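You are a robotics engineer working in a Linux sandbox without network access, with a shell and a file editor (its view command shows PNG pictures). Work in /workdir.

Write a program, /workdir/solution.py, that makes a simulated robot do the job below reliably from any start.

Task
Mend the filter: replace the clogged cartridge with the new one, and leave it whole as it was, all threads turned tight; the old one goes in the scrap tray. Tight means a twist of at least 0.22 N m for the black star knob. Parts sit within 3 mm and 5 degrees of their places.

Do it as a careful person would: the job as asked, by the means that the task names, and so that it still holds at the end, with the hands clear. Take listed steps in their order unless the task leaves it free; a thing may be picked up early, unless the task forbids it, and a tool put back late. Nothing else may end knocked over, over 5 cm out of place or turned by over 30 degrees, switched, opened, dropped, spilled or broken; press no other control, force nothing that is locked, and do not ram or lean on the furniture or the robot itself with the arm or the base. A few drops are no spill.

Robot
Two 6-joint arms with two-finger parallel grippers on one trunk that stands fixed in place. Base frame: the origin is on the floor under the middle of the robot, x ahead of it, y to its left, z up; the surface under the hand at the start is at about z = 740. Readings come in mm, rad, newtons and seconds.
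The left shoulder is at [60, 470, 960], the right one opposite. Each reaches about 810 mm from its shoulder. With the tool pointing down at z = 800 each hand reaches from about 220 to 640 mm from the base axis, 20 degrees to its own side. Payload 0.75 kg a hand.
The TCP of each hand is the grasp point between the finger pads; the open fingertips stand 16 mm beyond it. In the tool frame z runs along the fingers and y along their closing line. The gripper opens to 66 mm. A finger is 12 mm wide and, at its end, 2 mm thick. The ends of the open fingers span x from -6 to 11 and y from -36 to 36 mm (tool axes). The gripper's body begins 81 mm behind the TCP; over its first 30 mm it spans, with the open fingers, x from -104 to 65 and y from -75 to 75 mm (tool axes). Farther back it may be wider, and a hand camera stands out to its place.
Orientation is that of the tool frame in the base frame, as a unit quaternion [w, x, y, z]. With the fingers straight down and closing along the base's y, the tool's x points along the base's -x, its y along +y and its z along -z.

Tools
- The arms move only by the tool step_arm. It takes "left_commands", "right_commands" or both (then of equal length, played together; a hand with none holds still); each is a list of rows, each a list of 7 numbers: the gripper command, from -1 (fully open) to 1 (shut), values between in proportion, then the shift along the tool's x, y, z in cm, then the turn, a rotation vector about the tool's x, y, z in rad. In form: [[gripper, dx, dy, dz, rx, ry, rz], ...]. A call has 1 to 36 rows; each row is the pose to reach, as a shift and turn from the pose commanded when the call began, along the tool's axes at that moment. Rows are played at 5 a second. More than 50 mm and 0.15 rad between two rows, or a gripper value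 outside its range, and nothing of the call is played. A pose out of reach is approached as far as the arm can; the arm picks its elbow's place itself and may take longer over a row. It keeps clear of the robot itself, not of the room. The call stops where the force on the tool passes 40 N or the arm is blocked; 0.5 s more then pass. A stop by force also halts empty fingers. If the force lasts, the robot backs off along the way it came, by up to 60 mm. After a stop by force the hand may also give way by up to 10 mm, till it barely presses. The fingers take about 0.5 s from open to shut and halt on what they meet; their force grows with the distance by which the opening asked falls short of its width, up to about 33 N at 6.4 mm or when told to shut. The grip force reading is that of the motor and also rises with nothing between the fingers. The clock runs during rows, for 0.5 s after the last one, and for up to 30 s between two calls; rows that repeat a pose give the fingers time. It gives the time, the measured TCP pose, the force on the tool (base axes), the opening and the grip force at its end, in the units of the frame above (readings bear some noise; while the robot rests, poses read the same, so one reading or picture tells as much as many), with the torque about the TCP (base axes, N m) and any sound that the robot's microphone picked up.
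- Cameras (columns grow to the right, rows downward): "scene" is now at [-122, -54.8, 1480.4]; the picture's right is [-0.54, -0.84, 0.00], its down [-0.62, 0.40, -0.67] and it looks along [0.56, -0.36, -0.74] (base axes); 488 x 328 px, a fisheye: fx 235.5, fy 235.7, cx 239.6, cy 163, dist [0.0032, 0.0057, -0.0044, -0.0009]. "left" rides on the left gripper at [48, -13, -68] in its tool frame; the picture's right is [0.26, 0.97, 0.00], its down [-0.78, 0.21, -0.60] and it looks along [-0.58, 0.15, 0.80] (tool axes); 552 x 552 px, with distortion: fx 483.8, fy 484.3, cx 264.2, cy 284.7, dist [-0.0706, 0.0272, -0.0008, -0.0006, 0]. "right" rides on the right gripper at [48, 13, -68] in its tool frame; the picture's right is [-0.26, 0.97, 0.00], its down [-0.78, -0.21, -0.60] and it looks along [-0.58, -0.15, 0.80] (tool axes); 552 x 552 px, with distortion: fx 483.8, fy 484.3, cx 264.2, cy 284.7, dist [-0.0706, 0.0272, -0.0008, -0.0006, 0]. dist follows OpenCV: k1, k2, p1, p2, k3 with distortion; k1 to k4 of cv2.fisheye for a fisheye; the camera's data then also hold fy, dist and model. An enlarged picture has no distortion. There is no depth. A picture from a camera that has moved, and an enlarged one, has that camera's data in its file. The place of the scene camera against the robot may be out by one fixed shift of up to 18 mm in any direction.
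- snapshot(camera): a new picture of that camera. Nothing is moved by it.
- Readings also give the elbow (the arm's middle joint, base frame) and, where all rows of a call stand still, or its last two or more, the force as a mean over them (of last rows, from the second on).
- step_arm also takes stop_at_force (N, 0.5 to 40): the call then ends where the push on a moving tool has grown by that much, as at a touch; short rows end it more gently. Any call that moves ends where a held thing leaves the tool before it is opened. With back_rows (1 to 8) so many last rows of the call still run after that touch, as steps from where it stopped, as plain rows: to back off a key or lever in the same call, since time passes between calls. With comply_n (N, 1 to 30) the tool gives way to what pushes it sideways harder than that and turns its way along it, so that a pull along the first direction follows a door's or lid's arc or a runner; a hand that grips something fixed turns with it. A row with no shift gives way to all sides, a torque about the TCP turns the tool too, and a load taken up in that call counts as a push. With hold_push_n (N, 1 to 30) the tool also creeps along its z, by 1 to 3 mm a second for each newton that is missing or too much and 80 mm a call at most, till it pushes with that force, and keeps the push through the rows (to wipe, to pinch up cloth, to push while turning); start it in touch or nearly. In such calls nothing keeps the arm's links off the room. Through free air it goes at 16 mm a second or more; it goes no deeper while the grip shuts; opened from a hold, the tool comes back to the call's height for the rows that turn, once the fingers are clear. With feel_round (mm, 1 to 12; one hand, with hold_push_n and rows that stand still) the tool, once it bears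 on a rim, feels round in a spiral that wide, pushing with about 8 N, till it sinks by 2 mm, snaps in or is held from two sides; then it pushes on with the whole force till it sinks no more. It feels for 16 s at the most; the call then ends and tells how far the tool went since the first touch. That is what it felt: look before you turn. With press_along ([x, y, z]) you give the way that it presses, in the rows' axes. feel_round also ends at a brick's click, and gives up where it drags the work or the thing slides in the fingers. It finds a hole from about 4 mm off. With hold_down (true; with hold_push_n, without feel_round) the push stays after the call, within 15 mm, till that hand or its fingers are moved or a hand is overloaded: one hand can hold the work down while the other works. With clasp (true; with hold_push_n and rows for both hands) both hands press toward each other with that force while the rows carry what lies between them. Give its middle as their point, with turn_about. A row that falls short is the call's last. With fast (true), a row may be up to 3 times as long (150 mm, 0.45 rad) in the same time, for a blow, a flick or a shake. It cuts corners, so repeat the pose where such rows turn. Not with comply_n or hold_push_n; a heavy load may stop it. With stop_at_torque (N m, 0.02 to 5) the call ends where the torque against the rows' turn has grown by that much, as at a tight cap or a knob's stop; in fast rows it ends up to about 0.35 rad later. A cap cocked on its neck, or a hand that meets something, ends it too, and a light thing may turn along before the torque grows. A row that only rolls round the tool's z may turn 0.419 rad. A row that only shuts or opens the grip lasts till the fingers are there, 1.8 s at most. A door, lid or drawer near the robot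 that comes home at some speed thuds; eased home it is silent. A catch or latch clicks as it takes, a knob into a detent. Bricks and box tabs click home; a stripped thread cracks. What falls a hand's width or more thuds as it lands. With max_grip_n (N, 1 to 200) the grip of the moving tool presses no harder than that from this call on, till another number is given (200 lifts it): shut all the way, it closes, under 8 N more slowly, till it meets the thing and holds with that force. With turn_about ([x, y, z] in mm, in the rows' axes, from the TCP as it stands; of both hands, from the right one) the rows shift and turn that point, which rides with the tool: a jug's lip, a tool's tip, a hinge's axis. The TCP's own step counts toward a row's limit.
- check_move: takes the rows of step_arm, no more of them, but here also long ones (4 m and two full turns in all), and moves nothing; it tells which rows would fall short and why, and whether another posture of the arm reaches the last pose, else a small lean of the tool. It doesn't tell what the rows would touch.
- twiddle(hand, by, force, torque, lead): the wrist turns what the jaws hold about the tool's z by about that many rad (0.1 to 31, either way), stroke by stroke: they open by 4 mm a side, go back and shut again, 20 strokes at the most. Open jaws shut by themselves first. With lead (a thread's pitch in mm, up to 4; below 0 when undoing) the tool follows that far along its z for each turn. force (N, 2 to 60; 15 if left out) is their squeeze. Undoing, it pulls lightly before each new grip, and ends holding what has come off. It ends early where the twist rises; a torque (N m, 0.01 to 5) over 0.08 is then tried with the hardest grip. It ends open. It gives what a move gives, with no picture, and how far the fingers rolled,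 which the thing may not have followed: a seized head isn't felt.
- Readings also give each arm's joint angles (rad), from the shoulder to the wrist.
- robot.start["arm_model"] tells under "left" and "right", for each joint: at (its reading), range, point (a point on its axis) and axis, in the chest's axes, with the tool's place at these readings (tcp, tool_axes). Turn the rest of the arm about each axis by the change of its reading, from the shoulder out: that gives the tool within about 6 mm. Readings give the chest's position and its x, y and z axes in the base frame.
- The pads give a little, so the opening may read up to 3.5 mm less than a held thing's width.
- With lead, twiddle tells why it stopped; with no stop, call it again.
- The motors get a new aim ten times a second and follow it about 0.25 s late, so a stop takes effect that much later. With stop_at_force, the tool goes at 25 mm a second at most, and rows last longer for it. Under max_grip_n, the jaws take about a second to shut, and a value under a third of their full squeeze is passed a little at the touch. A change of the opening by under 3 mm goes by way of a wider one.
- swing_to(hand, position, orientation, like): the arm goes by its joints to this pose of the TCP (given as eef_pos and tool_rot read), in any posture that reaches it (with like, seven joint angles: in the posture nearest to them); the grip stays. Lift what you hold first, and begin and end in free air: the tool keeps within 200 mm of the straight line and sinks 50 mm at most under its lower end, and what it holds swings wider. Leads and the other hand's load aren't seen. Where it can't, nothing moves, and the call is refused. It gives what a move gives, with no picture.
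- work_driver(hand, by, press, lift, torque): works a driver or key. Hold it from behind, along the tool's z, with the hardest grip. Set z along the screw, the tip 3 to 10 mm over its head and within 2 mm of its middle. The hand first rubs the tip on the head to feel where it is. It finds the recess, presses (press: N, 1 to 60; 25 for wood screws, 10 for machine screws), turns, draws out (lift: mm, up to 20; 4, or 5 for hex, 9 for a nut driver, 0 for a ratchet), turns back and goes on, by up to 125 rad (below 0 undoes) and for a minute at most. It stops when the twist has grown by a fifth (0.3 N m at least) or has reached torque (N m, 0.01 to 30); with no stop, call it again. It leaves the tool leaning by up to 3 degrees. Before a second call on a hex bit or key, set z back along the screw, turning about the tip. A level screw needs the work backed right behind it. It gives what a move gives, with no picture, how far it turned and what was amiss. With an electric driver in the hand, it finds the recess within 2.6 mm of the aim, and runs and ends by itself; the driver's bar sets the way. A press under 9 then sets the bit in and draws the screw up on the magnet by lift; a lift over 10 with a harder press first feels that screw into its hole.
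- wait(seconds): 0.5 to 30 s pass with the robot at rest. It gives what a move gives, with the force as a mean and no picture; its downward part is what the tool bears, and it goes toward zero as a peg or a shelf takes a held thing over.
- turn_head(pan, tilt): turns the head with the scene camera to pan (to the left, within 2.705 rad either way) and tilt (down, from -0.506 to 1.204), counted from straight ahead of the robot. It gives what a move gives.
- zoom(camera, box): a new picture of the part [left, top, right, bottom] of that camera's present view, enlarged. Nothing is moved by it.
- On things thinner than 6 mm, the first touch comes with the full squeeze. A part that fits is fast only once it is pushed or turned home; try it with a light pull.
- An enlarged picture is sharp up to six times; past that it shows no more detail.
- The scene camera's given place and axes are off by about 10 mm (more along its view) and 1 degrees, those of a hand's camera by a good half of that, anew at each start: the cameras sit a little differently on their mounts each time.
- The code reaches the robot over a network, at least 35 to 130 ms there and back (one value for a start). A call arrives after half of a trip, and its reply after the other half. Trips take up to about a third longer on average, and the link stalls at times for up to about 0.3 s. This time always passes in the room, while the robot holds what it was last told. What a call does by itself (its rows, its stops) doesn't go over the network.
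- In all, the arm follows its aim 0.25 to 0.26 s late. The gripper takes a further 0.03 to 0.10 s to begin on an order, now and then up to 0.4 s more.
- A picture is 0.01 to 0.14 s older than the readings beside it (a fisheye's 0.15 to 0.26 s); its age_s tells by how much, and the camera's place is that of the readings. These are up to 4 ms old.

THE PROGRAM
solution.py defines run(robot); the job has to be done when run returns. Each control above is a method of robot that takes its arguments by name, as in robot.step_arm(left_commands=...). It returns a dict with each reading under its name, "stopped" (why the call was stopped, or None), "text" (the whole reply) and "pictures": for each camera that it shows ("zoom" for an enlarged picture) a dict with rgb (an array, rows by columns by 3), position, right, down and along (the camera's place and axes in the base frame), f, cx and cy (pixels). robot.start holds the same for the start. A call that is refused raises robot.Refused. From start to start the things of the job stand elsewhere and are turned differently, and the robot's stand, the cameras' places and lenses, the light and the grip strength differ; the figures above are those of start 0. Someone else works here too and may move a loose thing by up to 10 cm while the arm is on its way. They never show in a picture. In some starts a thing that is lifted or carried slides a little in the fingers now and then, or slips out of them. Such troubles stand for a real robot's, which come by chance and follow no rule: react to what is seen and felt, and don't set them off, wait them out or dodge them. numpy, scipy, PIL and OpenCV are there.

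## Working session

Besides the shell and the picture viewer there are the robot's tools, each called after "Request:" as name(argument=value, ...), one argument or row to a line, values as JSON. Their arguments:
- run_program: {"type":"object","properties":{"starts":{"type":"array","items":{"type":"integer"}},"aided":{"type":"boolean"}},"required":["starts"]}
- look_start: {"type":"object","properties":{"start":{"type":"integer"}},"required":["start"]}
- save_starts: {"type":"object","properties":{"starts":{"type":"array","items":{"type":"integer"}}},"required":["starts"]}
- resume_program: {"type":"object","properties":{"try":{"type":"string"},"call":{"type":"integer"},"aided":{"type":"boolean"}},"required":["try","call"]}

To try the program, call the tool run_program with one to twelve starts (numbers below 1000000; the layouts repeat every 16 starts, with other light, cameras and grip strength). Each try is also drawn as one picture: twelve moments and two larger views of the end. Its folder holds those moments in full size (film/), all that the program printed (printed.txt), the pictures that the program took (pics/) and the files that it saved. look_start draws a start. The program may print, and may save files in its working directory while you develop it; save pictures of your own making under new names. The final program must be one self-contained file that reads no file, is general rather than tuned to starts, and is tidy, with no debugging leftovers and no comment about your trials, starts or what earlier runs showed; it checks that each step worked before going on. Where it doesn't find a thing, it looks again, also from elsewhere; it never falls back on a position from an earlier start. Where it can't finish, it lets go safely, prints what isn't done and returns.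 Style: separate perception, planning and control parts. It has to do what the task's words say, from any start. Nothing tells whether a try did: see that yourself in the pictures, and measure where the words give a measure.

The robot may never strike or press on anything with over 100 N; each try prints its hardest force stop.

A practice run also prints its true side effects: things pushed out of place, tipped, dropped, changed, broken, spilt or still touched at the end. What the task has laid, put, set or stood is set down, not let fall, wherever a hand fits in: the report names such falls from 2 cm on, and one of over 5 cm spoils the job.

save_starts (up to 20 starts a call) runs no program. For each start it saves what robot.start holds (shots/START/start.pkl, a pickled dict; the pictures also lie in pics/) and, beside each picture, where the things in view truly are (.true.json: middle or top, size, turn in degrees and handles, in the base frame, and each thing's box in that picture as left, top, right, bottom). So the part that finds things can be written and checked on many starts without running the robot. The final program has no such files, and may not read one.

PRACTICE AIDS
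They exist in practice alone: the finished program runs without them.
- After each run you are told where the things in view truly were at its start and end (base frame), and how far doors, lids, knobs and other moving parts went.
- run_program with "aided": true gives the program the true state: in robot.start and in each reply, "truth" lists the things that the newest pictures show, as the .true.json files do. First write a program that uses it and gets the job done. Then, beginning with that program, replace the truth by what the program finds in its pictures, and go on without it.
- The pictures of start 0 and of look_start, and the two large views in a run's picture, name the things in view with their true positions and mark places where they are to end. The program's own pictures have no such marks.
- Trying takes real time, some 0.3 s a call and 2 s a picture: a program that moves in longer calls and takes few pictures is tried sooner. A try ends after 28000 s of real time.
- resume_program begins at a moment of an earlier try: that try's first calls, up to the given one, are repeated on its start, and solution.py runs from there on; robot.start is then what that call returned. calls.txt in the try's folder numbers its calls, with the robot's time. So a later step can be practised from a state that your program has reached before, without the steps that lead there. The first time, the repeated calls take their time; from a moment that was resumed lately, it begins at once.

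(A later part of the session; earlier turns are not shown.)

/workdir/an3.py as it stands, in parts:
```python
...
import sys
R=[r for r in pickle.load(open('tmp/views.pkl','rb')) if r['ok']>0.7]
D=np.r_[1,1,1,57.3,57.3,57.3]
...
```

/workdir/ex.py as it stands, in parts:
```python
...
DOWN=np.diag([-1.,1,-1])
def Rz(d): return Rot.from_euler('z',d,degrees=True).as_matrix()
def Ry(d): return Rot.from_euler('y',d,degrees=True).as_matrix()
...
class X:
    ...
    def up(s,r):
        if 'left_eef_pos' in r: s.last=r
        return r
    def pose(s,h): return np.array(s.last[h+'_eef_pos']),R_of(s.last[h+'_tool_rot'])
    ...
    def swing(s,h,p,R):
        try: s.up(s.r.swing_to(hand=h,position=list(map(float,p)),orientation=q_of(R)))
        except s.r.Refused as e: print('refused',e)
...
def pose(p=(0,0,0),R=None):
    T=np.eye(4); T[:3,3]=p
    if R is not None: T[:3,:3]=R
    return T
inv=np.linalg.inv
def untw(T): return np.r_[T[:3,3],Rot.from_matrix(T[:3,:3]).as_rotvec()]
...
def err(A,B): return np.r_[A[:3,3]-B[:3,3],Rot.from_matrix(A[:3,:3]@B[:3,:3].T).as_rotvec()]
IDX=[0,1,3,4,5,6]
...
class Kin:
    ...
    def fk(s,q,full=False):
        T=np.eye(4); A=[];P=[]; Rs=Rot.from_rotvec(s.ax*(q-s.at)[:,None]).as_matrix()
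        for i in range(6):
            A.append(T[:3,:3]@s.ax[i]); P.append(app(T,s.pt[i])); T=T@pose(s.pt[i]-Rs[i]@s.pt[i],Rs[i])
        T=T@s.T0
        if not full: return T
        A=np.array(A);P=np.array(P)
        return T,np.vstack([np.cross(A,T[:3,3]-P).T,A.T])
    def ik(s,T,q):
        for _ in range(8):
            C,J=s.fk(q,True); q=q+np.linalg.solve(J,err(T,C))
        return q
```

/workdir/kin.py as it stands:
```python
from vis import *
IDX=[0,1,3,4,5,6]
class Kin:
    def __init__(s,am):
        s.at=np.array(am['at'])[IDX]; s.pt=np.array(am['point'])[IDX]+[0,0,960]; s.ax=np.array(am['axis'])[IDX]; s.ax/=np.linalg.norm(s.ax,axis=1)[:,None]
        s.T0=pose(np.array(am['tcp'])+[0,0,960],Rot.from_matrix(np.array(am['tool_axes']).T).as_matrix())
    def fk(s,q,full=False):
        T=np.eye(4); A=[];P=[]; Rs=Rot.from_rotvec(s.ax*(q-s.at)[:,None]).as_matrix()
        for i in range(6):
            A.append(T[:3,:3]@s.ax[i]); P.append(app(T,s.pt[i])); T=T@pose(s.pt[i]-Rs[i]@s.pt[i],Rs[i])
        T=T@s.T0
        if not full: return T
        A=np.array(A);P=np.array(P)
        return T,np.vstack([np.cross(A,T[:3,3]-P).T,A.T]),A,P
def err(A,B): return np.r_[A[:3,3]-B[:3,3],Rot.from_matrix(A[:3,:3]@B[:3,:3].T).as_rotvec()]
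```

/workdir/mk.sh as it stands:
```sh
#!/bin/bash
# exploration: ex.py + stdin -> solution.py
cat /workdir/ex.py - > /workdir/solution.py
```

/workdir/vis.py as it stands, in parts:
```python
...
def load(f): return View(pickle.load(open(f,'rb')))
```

Request:
run_program(
  starts=[2],
)

```text
start 2: the program ran to its end; ended at 55 s after 30 calls; force stops 0; side effects: none; picture: runs/006_start2/film.png
truly, at the start (base frame, mm): cartridge middle [370.0, -196.0, 782.0], turned -43.0 degrees; filter hood middle [315.0, 20.0, 853.0], turned -90.0 degrees; black star knob middle [315.0, 78.0, 830.0], turned -90.0 degrees; black star knob middle [315.0, -38.0, 830.0], turned -90.0 degrees; scrap top [395.0, 270.0, 744.0], turned -90.0 degrees; scrap tray middle [395.0, 270.0, 755.0], turned -90.0 degrees; leaflet middle [650.0, 29.0, 873.0], turned -96.0 degrees
truly, at the end (base frame, mm): cartridge middle [370.0, -196.0, 782.0], turned -43.0 degrees; filter hood middle [315.0, 20.0, 853.0], turned -90.0 degrees; black star knob middle [315.0, 78.0, 830.0], turned -90.0 degrees; black star knob middle [315.0, -38.0, 830.0], turned -90.0 degrees; scrap top [395.0, 270.0, 744.0], turned -90.0 degrees; scrap tray middle [395.0, 270.0, 755.0], turned -90.0 degrees; leaflet middle [650.0, 29.0, 873.0], turned -96.0 degrees
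2.1 -1.3  0.1] tau [-0.32 -0.07 -1.42 -0.11 -1.03 -0.02]
dq -10     28.7 q [ 997  452 1339    0 1403 -574] lag [ -3 -49   6   0  -9  -3] [ 1.2  0.  20.7 -2.5 -1.5 -0.2] tau [ 0.1  -0.12 -1.56  0.1  -1.11 -0.  ]
dq -10     29.5 q [ 986  442 1347   -7 1393 -581] lag [ -2 -49   8  -3  -9  -6] [ 1.6  0.8 20.4 -2.3 -1.7 -0.3] tau [-0.   -0.15 -1.69 -0.01 -1.18 -0.  ]
dq -10     30.4 q [ 979  426 1367  -19 1377 -593] lag [ -5 -43  -2  -1  -3  -4] [ 2.5  0.5 20.3 -2.1 -1.6  0.1] tau [ 0.07 -0.49 -1.67  0.06 -0.98  0.01]
wait       34.0 q [ 977  424 1368  -21 1375 -595] lag [ -3 -41  -3   1  -1  -2] [ 2.  -0.1 20.  -2.2 -1.5  0.1] tau [-0.16  0.42 -0.98 -0.05 -0.92 -0.  ]
dither     37.8 q [ 976  412 1375  -19 1375 -599] lag [ -2 -29 -10  -1  -1   2] [ 2.8 -1.8 16.8 -1.9 -1.4  0.2] tau [ 0.06  0.68  1.17  0.08  0.54 -0.  ]
wait       40.4 q [ 976  412 1374  -19 1375 -599] lag [ -2 -29  -9  -1  -1   2] [ 2.6 -1.5 15.9 -1.8 -1.2  0.2] tau [-0.34  0.61  0.54 -0.13  0.09  0.  ]
dither     44.3 q [ 974  410 1374  -19 1368 -602] lag [  0 -27  -9  -1   6   5] [ 0.9 -0.8 15.2 -1.3 -1.1  0.3] tau [-0.35 -0.08 -1.28 -0.1  -0.88  0.03]
wait       46.9 q [ 974  408 1375  -19 1367 -602] lag [  0 -25 -10  -1   7   5] [ 1.1 -1.  15.3 -1.4 -1.1  0.3] tau [-0.01  0.08 -0.7   0.04 -0.54  0.02]
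[0, 0, -20] 47.9 q [ 974  410 1408  -19 1321 -599] lag [  0 -13   3  -2  -7   3] [ 0.6 -0.4  4.8 -0.7 -0.5  0.1] tau [-0.03 -0.3  -0.61 -0.01 -0.24 -0.02]
[0, 0, -5] 49.0 q [ 974  410 1421  -19 1306 -599] lag [ 0 -8  0 -2 -6  3] [ 0.9 -0.9  3.8 -0.6 -0.6  0.1] tau [ 0.05 -0.74 -0.47  0.01  0.07 -0.  ]
[0, 0, 5]  50.0 q [ 974  410 1421  -19 1312 -599] lag [  0 -13 -10  -2   2   3] [ 1.5 -2.1  8.7 -1.  -0.8  0.1] tau [0.18 0.61 0.94 0.14 0.43 0.04]
[0, 0, 20] 51.1 q [ 974  410 1388  -19 1365 -599] lag [  0 -27 -23  -1   9   2] [ 2.7 -3.1 19.1 -1.8 -1.4  0.1] tau [0.03 0.66 1.05 0.05 0.4  0.03]
[10, 0, 0] 52.1 q [ 958  408 1354  -19 1377 -613] lag [ -2  -5 -20  -1   8  -2] [ 3.1 -2.   9.1 -0.8 -0.6 -0.1] tau [0.32 0.82 1.52 0.18 0.69 0.01]
[-10, 0, 0] 53.1 q [ 972  410 1367  -19 1375 -602] lag [  2 -27  -2  -1  -1   5] [-0.1 -1.2 12.9 -1.4 -1.1  0.1] tau [-0.04 -0.54 -1.66  0.03 -0.95  0.02]
[0, 10, 0] 54.2 q [ 967  394 1410  -19 1361 -606] lag [ -5 -40   0  -1  -3  -3] [ 2.5  0.4 18.9 -2.  -1.5  0.1] tau [ 0.22 -0.52 -1.85  0.11 -1.08  0.05]
[0, -10, 0] 55.2 q [ 972  394 1384  -19 1370 -600] lag [  2 -11 -19  -1   4   3] [ 1.9 -3.5 10.7 -1.2 -0.8  0.1] tau [-0.29  0.29  1.1  -0.07  0.63  0.  ]
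```

```bash
cd /workdir; cat $(ls -d runs/* | tail -1)/printed.txt | head -22
```

```text
swing      4.0 q [ 991  407 1344   -2 1398 -574] lag [ 3 -4  1  2 -4 -3] [-0.8 -1.2  1.4 -0.3 -0.2 -0.3] tau [ 0.04 -0.85 -0.54 -0.04  0.06  0.01]
wait       5.6 q [ 991  407 1347    0 1395 -576] lag [ 3 -4 -2  0 -1 -1] [-0.7 -1.3  2.1 -0.3 -0.2 -0.3] tau [ 0.21 -0.5  -0.6   0.05 -0.18  0.01]
wait       9.3 q [ 991  407 1349    0 1395 -576] lag [ 3 -4 -4  0 -1 -1] [-0.5 -1.4  3.3 -0.3 -0.3 -0.2] tau [-0.41 -0.85 -0.57 -0.19  0.04 -0.02]
wait       19.9 q [ 993  410 1353    0 1393 -576] lag [ 1 -7 -8  0  1 -1] [ 0.  -1.8  5.4 -0.6 -0.4 -0.2] tau [-0.2  -0.18  0.08 -0.13  0.19  0.  ]
dq 10      20.8 q [1002  412 1353    9 1396 -569] lag [  2   1 -18   1   8   2] [ 0.1 -2.7  4.6 -0.4 -0.1 -0.1] tau [-0.28  0.14  1.31 -0.12  0.87  0.02]
dq 10      21.7 q [1011  422 1347   17 1405 -564] lag [  3   1 -22   3   9   7] [ 0.2 -4.3  5.9 -0.6 -0.2  0.2] tau [-0.27  0.73  1.77 -0.19  0.95 -0.02]
dq 10      22.5 q [1021  436 1332   28 1417 -553] lag [  3  -3 -17   2   7   6] [ 0.2 -3.5  6.2 -0.7 -0.3  0.3] tau [-0.48  0.6   1.87 -0.26  1.09  0.02]
dq 10      23.4 q [1033  443 1326   37 1424 -536] lag [  1   0 -21   3  10  -1] [ 0.5 -3.7  6.3 -0.7 -0.2 -0.2] tau [-0.09  0.31  1.44 -0.13  0.93 -0.05]
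dq 10      24.2 q [1044  454 1314   45 1438 -529] lag [  0  -1 -19   5   6   2] [ 0.5 -3.7  5.9 -0.8 -0.3  0.1] tau [0.24 0.42 1.81 0.05 1.17 0.03]
dq -10     25.1 q [1037  456 1311   44 1440 -534] lag [ -3 -13  -6  -4  -6  -3] [ 3.4 -1.5  7.5 -1.1 -0.9 -0. ] tau [0.18 0.73 1.6  0.1  0.88 0.01]
dq -10     25.9 q [1026  456 1318   31 1426 -541] lag [ -2 -23  -3  -1  -2  -6] [ 2.2  0.2 11.1 -1.2 -0.9 -0.2] tau [ 0.13 -0.28 -1.16  0.11 -0.74  0.02]
dq -10     26.9 q [1016  456 1325   23 1417 -559] lag [ -2 -33   0  -3  -3   2] [ 1.5  0.  14.8 -1.6 -1.2  0.1] tau [-0.13 -0.25 -1.37  0.01 -0.88  0.03]
dq -10     27.9 q [1009  454 1332    9 1410 -562] lag [ -5 -41   3   1  -6  -5] [ 2.4  0.9 18.2 -2.1 -1.3  0.1] tau [-0.32 -0.07 -1.42 -0.11 -1.03 -0.02]
dq -10     28.7 q [ 997  452 1339    0 1403 -574] lag [ -3 -49   6   0  -9  -3] [ 1.2  0.  20.7 -2.5 -1.5 -0.2] tau [ 0.1  -0.12 -1.56  0.1  -1.11 -0.  ]
dq -10     29.5 q [ 986  442 1347   -7 1393 -581] lag [ -2 -49   8  -3  -9  -6] [ 1.6  0.8 20.4 -2.3 -1.7 -0.3] tau [-0.   -0.15 -1.69 -0.01 -1.18 -0.  ]
dq -10     30.4 q [ 979  426 1367  -19 1377 -593] lag [ -5 -43  -2  -1  -3  -4] [ 2.5  0.5 20.3 -2.1 -1.6  0.1] tau [ 0.07 -0.49 -1.67  0.06 -0.98  0.01]
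wait       34.0 q [ 977  424 1368  -21 1375 -595] lag [ -3 -41  -3   1  -1  -2] [ 2.  -0.1 20.  -2.2 -1.5  0.1] tau [-0.16  0.42 -0.98 -0.05 -0.92 -0.  ]
dither     37.8 q [ 976  412 1375  -19 1375 -599] lag [ -2 -29 -10  -1  -1   2] [ 2.8 -1.8 16.8 -1.9 -1.4  0.2] tau [ 0.06  0.68  1.17  0.08  0.54 -0.  ]
wait       40.4 q [ 976  412 1374  -19 1375 -599] lag [ -2 -29  -9  -1  -1   2] [ 2.6 -1.5 15.9 -1.8 -1.2  0.2] tau [-0.34  0.61  0.54 -0.13  0.09  0.  ]
dither     44.3 q [ 974  410 1374  -19 1368 -602] lag [  0 -27  -9  -1   6   5] [ 0.9 -0.8 15.2 -1.3 -1.1  0.3] tau [-0.35 -0.08 -1.28 -0.1  -0.88  0.03]
wait       46.9 q [ 974  408 1375  -19 1367 -602] lag [  0 -25 -10  -1   7   5] [ 1.1 -1.  15.3 -1.4 -1.1  0.3] tau [-0.01  0.08 -0.7   0.04 -0.54  0.02]
[0, 0, -20] 47.9 q [ 974  410 1408  -19 1321 -599] lag [  0 -13   3  -2  -7   3] [ 0.6 -0.4  4.8 -0.7 -0.5  0.1] tau [-0.03 -0.3  -0.61 -0.01 -0.24 -0.02]
```

```bash
cd /workdir; ./mk.sh <<'EOF'
def run(robot):
    x=X(robot); LOG=[]; rng=np.random.default_rng(1)
    K={h:Kin(robot.start['arm_model'][h]) for h in('left','right')}; C={}
    for h,s in(('left',1),('right',-1)):
        C[h]=pose([400,s*470,950],DOWN); x.swing(h,C[h][:3,3],DOWN)
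    def qm(h): return K[h].ik(pose(*x.pose(h)),np.array(x.last[h+'_joint angles'])[IDX])
    def play(Ts,tag):
        q0={h:qm(h) for h in C}
        x.up(robot.step_arm(**{h+'_commands':[[-1,*map(float,untw(inv(C[h])@T)*[.1,.1,.1,1,1,1])] for T in Ts[h]] for h in C}))
        for h in C:
            C[h]=Ts[h][-1]; q=qm(h); LOG.append(dict(h=h,tag=tag,q0=q0[h],q=q,qc=K[h].ik(C[h],q),F=x.last[h+'_ft_force'],T=x.last[h+'_wrist_torque'],t=x.last['clock']))
    def line(A,B,n): 
        e=err(B,A); return [pose(A[:3,3]+e[:3]*t,Rot.from_rotvec(e[3:]*t).as_matrix()@A[:3,:3]) for t in np.arange(1,n+1)/n]
    for r,z,tilt in((280,830,0),(280,930,0),(360,990,0),(360,830,0),(440,830,0),(440,930,0),(500,930,0),(500,830,0),(550,830,0),(550,900,0),(580,830,0),(600,850,-12),(450,850,-20),(450,850,20)):
        yaw=rng.uniform(-90,90)
        play({h:line(C[h],pose([60+r,s*440,z],Ry(tilt)@Rz(yaw)@DOWN),24) for h,s in(('left',1),('right',-1))},'go')
        qc={h:K[h].ik(C[h],qm(h)) for h in C}; A=np.array([.02,.045,.035,.03,.03,.03])
        sg=np.array([1,1,-1,1,1,1])*rng.choice([-1,1],6); sg[1]=-1; sg[2]=1 if r>540 else sg[2]
        for a in(1,-1,1,0):
            play({h:line(C[h],K[h].fk(qc[h]+A*sg*a),4) for h in C},'edge' if a else 'mid')
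            play({h:[C[h]]*3 for h in C},'hold')
    pickle.dump((LOG,robot.start['arm_model']),open('log.pkl','wb'))
EOF
```

```text
(no output)
```

Request:
run_program(
  starts=[2,9,13],
  aided=true,
)

```text
start 2: the program ran to its end; ended at 233 s after 128 calls; force stops 0; side effects: none; picture: runs/007_start2/film.png
truly, at the start (base frame, mm): cartridge middle [370.0, -196.0, 782.0], turned -43.0 degrees; filter hood middle [315.0, 20.0, 853.0], turned -90.0 degrees; black star knob middle [315.0, 78.0, 830.0], turned -90.0 degrees; black star knob middle [315.0, -38.0, 830.0], turned -90.0 degrees; scrap top [395.0, 270.0, 744.0], turned -90.0 degrees; scrap tray middle [395.0, 270.0, 755.0], turned -90.0 degrees; leaflet middle [650.0, 29.0, 873.0], turned -96.0 degrees
truly, at the end (base frame, mm): cartridge middle [370.0, -196.0, 782.0], turned -43.0 degrees; filter hood middle [315.0, 20.0, 853.0], turned -90.0 degrees; black star knob middle [315.0, 78.0, 830.0], turned -90.0 degrees; black star knob middle [315.0, -38.0, 830.0], turned -90.0 degrees; scrap top [395.0, 270.0, 744.0], turned -90.0 degrees; scrap tray middle [395.0, 270.0, 755.0], turned -90.0 degrees; leaflet middle [650.0, 29.0, 873.0], turned -96.0 degrees

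start 9: the program ran to its end; ended at 228 s after 128 calls; force stops 0; side effects: none; picture: runs/007_start9/film.png
truly, at the start (base frame, mm): cartridge middle [418.0, -181.0, 782.0], turned -9.0 degrees; filter hood middle [365.0, -30.0, 853.0], turned -90.0 degrees; black star knob middle [365.0, 28.0, 830.0], turned -90.0 degrees; black star knob middle [365.0, -88.0, 830.0], turned -90.0 degrees; scrap top [445.0, 220.0, 744.0], turned -90.0 degrees; scrap tray middle [445.0, 220.0, 755.0], turned -90.0 degrees; leaflet middle [723.0, -34.0, 873.0], turned -90.0 degrees
truly, at the end (base frame, mm): cartridge middle [418.0, -181.0, 782.0], turned -9.0 degrees; filter hood middle [365.0, -30.0, 853.0], turned -90.0 degrees; black star knob middle [365.0, 28.0, 830.0], turned -90.0 degrees; black star knob middle [365.0, -88.0, 830.0], turned -90.0 degrees; scrap top [445.0, 220.0, 744.0], turned -90.0 degrees; scrap tray middle [445.0, 220.0, 755.0], turned -90.0 degrees

start 13: the program ran to its end; ended at 231 s after 128 calls; force stops 0; side effects: none; picture: runs/007_start13/film.png
truly, at the start (base frame, mm): cartridge middle [377.0, -77.0, 782.0], turned 141.0 degrees; filter hood middle [465.0, 70.0, 853.0], turned -90.0 degrees; black star knob middle [465.0, 128.0, 830.0], turned -90.0 degrees; black star knob middle [465.0, 12.0, 830.0], turned -90.0 degrees; scrap top [545.0, 320.0, 744.0], turned -90.0 degrees
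truly, at the end (base frame, mm): cartridge middle [377.0, -77.0, 782.0], turned 141.0 degrees; filter hood middle [465.0, 70.0, 853.0], turned -90.0 degrees; black star knob middle [465.0, 128.0, 830.0], turned -90.0 degrees; black star knob middle [465.0, 12.0, 830.0], turned -90.0 degrees; scrap top [545.0, 320.0, 744.0], turned -90.0 degrees; scrap tray middle [545.0, 320.0, 755.0], turned -90.0 degrees
```

```bash
cd /workdir; cat > an4.py <<'EOF'
from kin import *
import glob
np.set_printoptions(precision=1)
for d in sorted(glob.glob('runs/007_*')):
    L,am=pickle.load(open(d+'/log.pkl','rb'))
    for h in('left','right'):
        l=[e for e in L if e['h']==h]; K=Kin(am[h]); print(d,h)
        rows=[]
        for i in range(0,len(l),9):
            a,b=l[i+3],l[i+5]; s=np.sign(a['q']-a['q0'])
            up=np.where(s>0,a['qc']-a['q'],b['qc']-b['q'])*1000; dn=np.where(s>0,b['qc']-b['q'],a['qc']-a['q'])*1000
            cr=(l[i+4]['q']-a['q'])*s*1000
            T=K.fk(a['q']); rows.append(np.r_[up,dn])
            if d.endswith('t2') and h=='left': print('%4d %4d'%(np.hypot(T[0,3]-60,abs(T[1,3])-470),T[2,3]),a['q'][[1,2,4]],'up',up,'dn',dn,'creep',cr)
        print('mean',np.mean(rows,0),'\nstd',np.std(rows,0))
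EOF
python3 an4.py
```

```text
runs/007_start13 left
mean [  2.2  -4.4   1.9   4.1   4.9   3.9  -2.9 -41.5 -12.2  -3.3  -6.1  -4.4] 
std [1.6 4.3 3.7 2.5 3.5 3.2 1.2 7.8 4.5 1.8 2.5 4. ]
runs/007_start13 right
mean [  2.7  -3.1   3.2   3.3   4.4   2.9  -4.7 -41.5 -15.2  -1.8  -4.   -4. ] 
std [1.9 4.1 4.5 1.9 4.  3.4 1.4 9.  5.5 2.3 3.4 3. ]
runs/007_start2 left
 289  821 [0.1 2.3 0.7] up [5.1 4.  3.8 8.7 2.6 6.1] dn [ -3.6 -29.4 -16.9  -3.1  -3.7 -10.2] creep [-0.2  1.3  1.9 -0.3  1.4 -2.5]
 282  922 [-0.1  2.2  1.1] up [3.4 0.1 1.2 2.  6.5 4.2] dn [ -0.2 -29.1 -15.1  -3.8  -0.6  -4.4] creep [-1.7  3.5  3.7  5.   3.5  5.8]
 357  963 [0.1 1.8 1.3] up [ 3.2 -1.7  1.4  5.8  4.5 -1.6] dn [ -6.  -33.4 -17.1  -3.   -4.4  -0.6] creep [ 2.4  0.9  2.1  1.7  0.7 -0.9]
 358  819 [0.3 2.  0.9] up [ 2.   2.2  2.3  7.4  5.6 -0.2] dn [ -1.8 -37.4 -15.   -4.4  -5.1  -3.2] creep [-0.3  1.2  1.5  2.6  0.7 -2.1]
 427  801 [0.5 1.7 0.9] up [ 0.9 -3.7  2.7  5.4  3.3  1.5] dn [ -0.5 -47.6 -11.4  -4.   -2.2  -2.1] creep [ 0.3 -0.1  4.1  2.3  3.1 -1.1]
 440  914 [0.4 1.5 1.3] up [ 1.6 -4.3  7.2  3.   4.2  1.5] dn [ -4.4 -44.5 -11.9  -0.6  -9.9  -5.2] creep [ 0.6  1.7  1.6  0.  -0.1 -0.6]
 508  910 [0.6 1.2 1.3] up [2.8 2.2 7.6 5.4 1.6 5.4] dn [ -2.8 -52.  -27.4  -3.9   4.7  -5.5] creep [ 0.7  0.5  0.8  1.5  1.1 -0.4]
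 495  811 [0.7 1.3 1.1] up [ 2.  -2.3  3.8  3.2  5.5  3.7] dn [ -0.2 -48.1 -17.3  -0.9  -6.4  -5. ] creep [-0.   0.8  1.1 -0.   0.3 -0. ]
 554  807 [0.9 1.  1.3] up [ 5.  -2.4 -1.1  3.8  5.7  8.4] dn [ -1.7 -50.4 -22.2  -4.9   0.8  -4.4] creep [ 0.6  2.7  4.9  2.  -2.7 -1.2]
 545  877 [0.8 0.9 1.5] up [ 4.2  1.3 -0.2  6.2 13.7  5.5] dn [ -3.2 -51.1 -29.1  -0.   -3.4  -3.5] creep [0.6 3.3 6.1 1.6 4.1 0.8]
 583  808 [1.  0.7 1.4] up [  3.3   2.2 -13.8   0.8  12.5   4.1] dn [ -0.9 -45.4 -24.9  -5.5   0.   -6.9] creep [ 0.  -0.6 -1.1  0.6  2.5  0.1]
 604  828 [0.9 0.9 1.1] up [ 2.2 -1.5 -3.3  2.3  4.4  6.4] dn [ -1.1 -50.5 -20.5  -4.7  -1.7   0.5] creep [ 0.7  4.   7.3 -2.1 -2.2  1.5]
 457  836 [0.4 1.9 0.5] up [ 1.8  0.3  2.3  5.6  8.3 -1.6] dn [ -2.8 -40.6 -18.7  -4.4  -2.1  -3.4] creep [ 2.2  1.8  2.7 -3.4  1.1  4.8]
 447  834 [0.8 1.2 1.6] up [ 1.1 -4.1 11.3  4.5  4.3  3.9] dn [ -2.6 -52.3 -11.9  -3.5 -10.4  -4.3] creep [-0.   0.  -0.2  0.8 -2.  -0.2]
mean [  2.8  -0.5   1.8   4.6   5.9   3.4  -2.3 -43.7 -18.5  -3.3  -3.2  -4.2] 
std [1.3 2.6 5.6 2.1 3.3 3.  1.6 8.  5.5 1.6 3.9 2.5]
runs/007_start2 right
mean [  1.9  -3.8   4.3   3.4   4.5   3.5  -4.2 -41.2 -17.   -2.2  -4.   -4.9] 
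std [1.6 3.3 6.1 1.8 4.4 3.3 1.6 9.  3.6 2.3 4.8 3.2]
runs/007_start9 left
mean [  3.6  -3.4   1.3   2.5   6.1   4.   -2.5 -42.2 -14.   -2.7  -4.1  -2.2] 
std [1.1 3.8 4.6 2.2 4.4 3.6 1.9 8.3 3.7 2.6 3.9 3.3]
runs/007_start9 right
mean [  2.1  -4.1   0.6   4.3   6.1   4.1  -2.9 -42.1 -13.   -3.3  -5.1  -5.1] 
std [1.2 3.9 4.  1.5 3.4 2.5 1.1 8.1 3.8 2.7 3.3 3.7]
```

```bash
cd /workdir; cat > an5.py <<'EOF'
from kin import *
import glob
X=[];U=[];Dn=[]
for d in sorted(glob.glob('runs/007_*')):
    L,am=pickle.load(open(d+'/log.pkl','rb'))
    for h in('left','right'):
        l=[e for e in L if e['h']==h]; K=Kin(am[h])
        for i in range(0,len(l),9):
            a,b=l[i+3],l[i+5]; s=np.sign(a['q']-a['q0'])
            up=np.where(s>0,a['qc']-a['q'],b['qc']-b['q'])*1000; dn=np.where(s>0,b['qc']-b['q'],a['qc']-a['q'])*1000
            T,J,A,P=K.fk(a['q'],True); u=P[4]-P[1]; u[2]=0; u/=np.linalg.norm(u)
            X.append([1,(P[2]-P[1])@u/300,(P[4]-P[2])@u/300,(T[:3,3]-P[4])@u/200]); U.append(up); Dn.append(dn)
X=np.array(X)
for n,Y in(('up',np.array(U)),('dn',np.array(Dn))):
    c=np.linalg.lstsq(X,Y,rcond=None)[0]; print(n); print(c.T,(Y-X@c).std(0)); print(np.corrcoef((Y-X@c).T)[[1,2,4]][:,[1,2,4]])
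print(X.mean(0),X.std(0))
EOF
python3 an5.py
cat > an6.py <<'EOF'
# which error model predicts best (leave-out by pairs)
from kin import *
from scipy.optimize import minimize
R=[r for r in pickle.load(open('tmp/views.pkl','rb')) if r['ok']>0.7 and r['q'][3]>0.4]
D=np.r_[1,1,1,57.3,57.3,57.3]
for r in R:
    K=Kin(r['am']); r['qq']=r['q'][IDX]; T,r['J'],*_=K.fk(r['qq'],True); r['e']=err(r['T']@inv(r['M']),r['Tr'])*D; r['J']=r['J']*D[:,None]/57.3
    r['A']=np.kron(np.eye(2),T[:3,:3])
def nll(p,show=False):
    p=np.exp(p); tot=0
    for i in range(20):
        rr=[r for r in R if r['i']==i]; n=len(rr); J=np.vstack([r['J'] for r in rr]); A=np.vstack([r['A'] for r in rr]); I=np.tile(np.eye(6),(n,1)); y=np.concatenate([r['e'] for r in rr])
        Jw=J*np.tile([0,0,0,1,1,1],n)[:,None]; Jv=J-Jw
        q=np.array([r['qq'] for r in rr]); d2=(((q[:,None]-q[None])*[1,1,1,1,1,p[14]])**2).sum(2)
        K=J*(np.r_[[p[0]]*3,[p[1]]*3]**2)@J.T+Jw@Jw.T*p[2]**2+Jv@Jv.T*p[3]**2+A*np.repeat(p[4:6],3)**2@A.T+I*np.repeat(p[6:8],3)**2@I.T+np.kron(np.exp(-d2/2/p[8]**2),np.diag(np.repeat(p[9:11],3)**2))+np.diag(np.tile(np.r_[p[11],p[11],p[11],p[12],p[12],p[13]]**2,n))
        L=np.linalg.cholesky(K); z=np.linalg.solve(L,y); tot+=z@z/2+np.log(np.diag(L)).sum()
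    return tot
p0=np.log([.5,1,1,.2,1,.3,3,1,.5,.5,.2,.2,.08,.05,.5])
o=minimize(nll,p0,method='L-BFGS-B',options=dict(maxiter=40)); print(o.fun,dict(zip('Jarm Jwrist Jw Jv Mp Mr Wp Wr len rp rr np nr nyaw rollw'.split(),np.round(np.exp(o.x),3).tolist())))
EOF
python3 an6.py
```

```text
up
[[ 6.52 -0.41 -4.21 -1.22]
 [ 7.3  -7.85 -6.21 -0.89]
 [ 8.02 -2.65 -4.84 -9.12]
 [-1.25 -0.76  6.18 -0.28]
 [ 4.56 -0.69  1.33 -2.  ]
 [ 8.47  3.18 -7.88 -3.97]] [1.48 3.07 4.71 2.08 3.93 3.05]
[[ 1.   -0.19  0.31]
 [-0.19  1.   -0.43]
 [ 0.31 -0.43  1.  ]]
dn
[[ -2.23   2.4   -2.89   0.14]
 [-12.3  -27.16 -13.94   0.35]
 [ -8.24   1.54  -8.8   -1.92]
 [ -3.12   0.16   0.28  -1.11]
 [ -5.32   1.04   0.31   2.39]
 [ -3.93  -0.17  -0.05   2.67]] [1.66 2.94 4.94 2.32 3.78 3.42]
[[ 1.   -0.    0.19]
 [-0.    1.   -0.44]
 [ 0.19 -0.44  1.  ]]
[ 1.    0.64  0.88 -0.02] [0.   0.26 0.11 0.15]
-1426.1502679568548 {'Jarm': 0.457, 'Jwrist': 2.153, 'Jw': 0.182, 'Jv': 0.01, 'Mp': 0.451, 'Mr': 0.303, 'Wp': 4.188, 'Wr': 0.175, 'len': 0.577, 'rp': 0.318, 'rr': 0.113, 'np': 0.227, 'nr': 0.068, 'nyaw': 0.055, 'rollw': 1.102}
```

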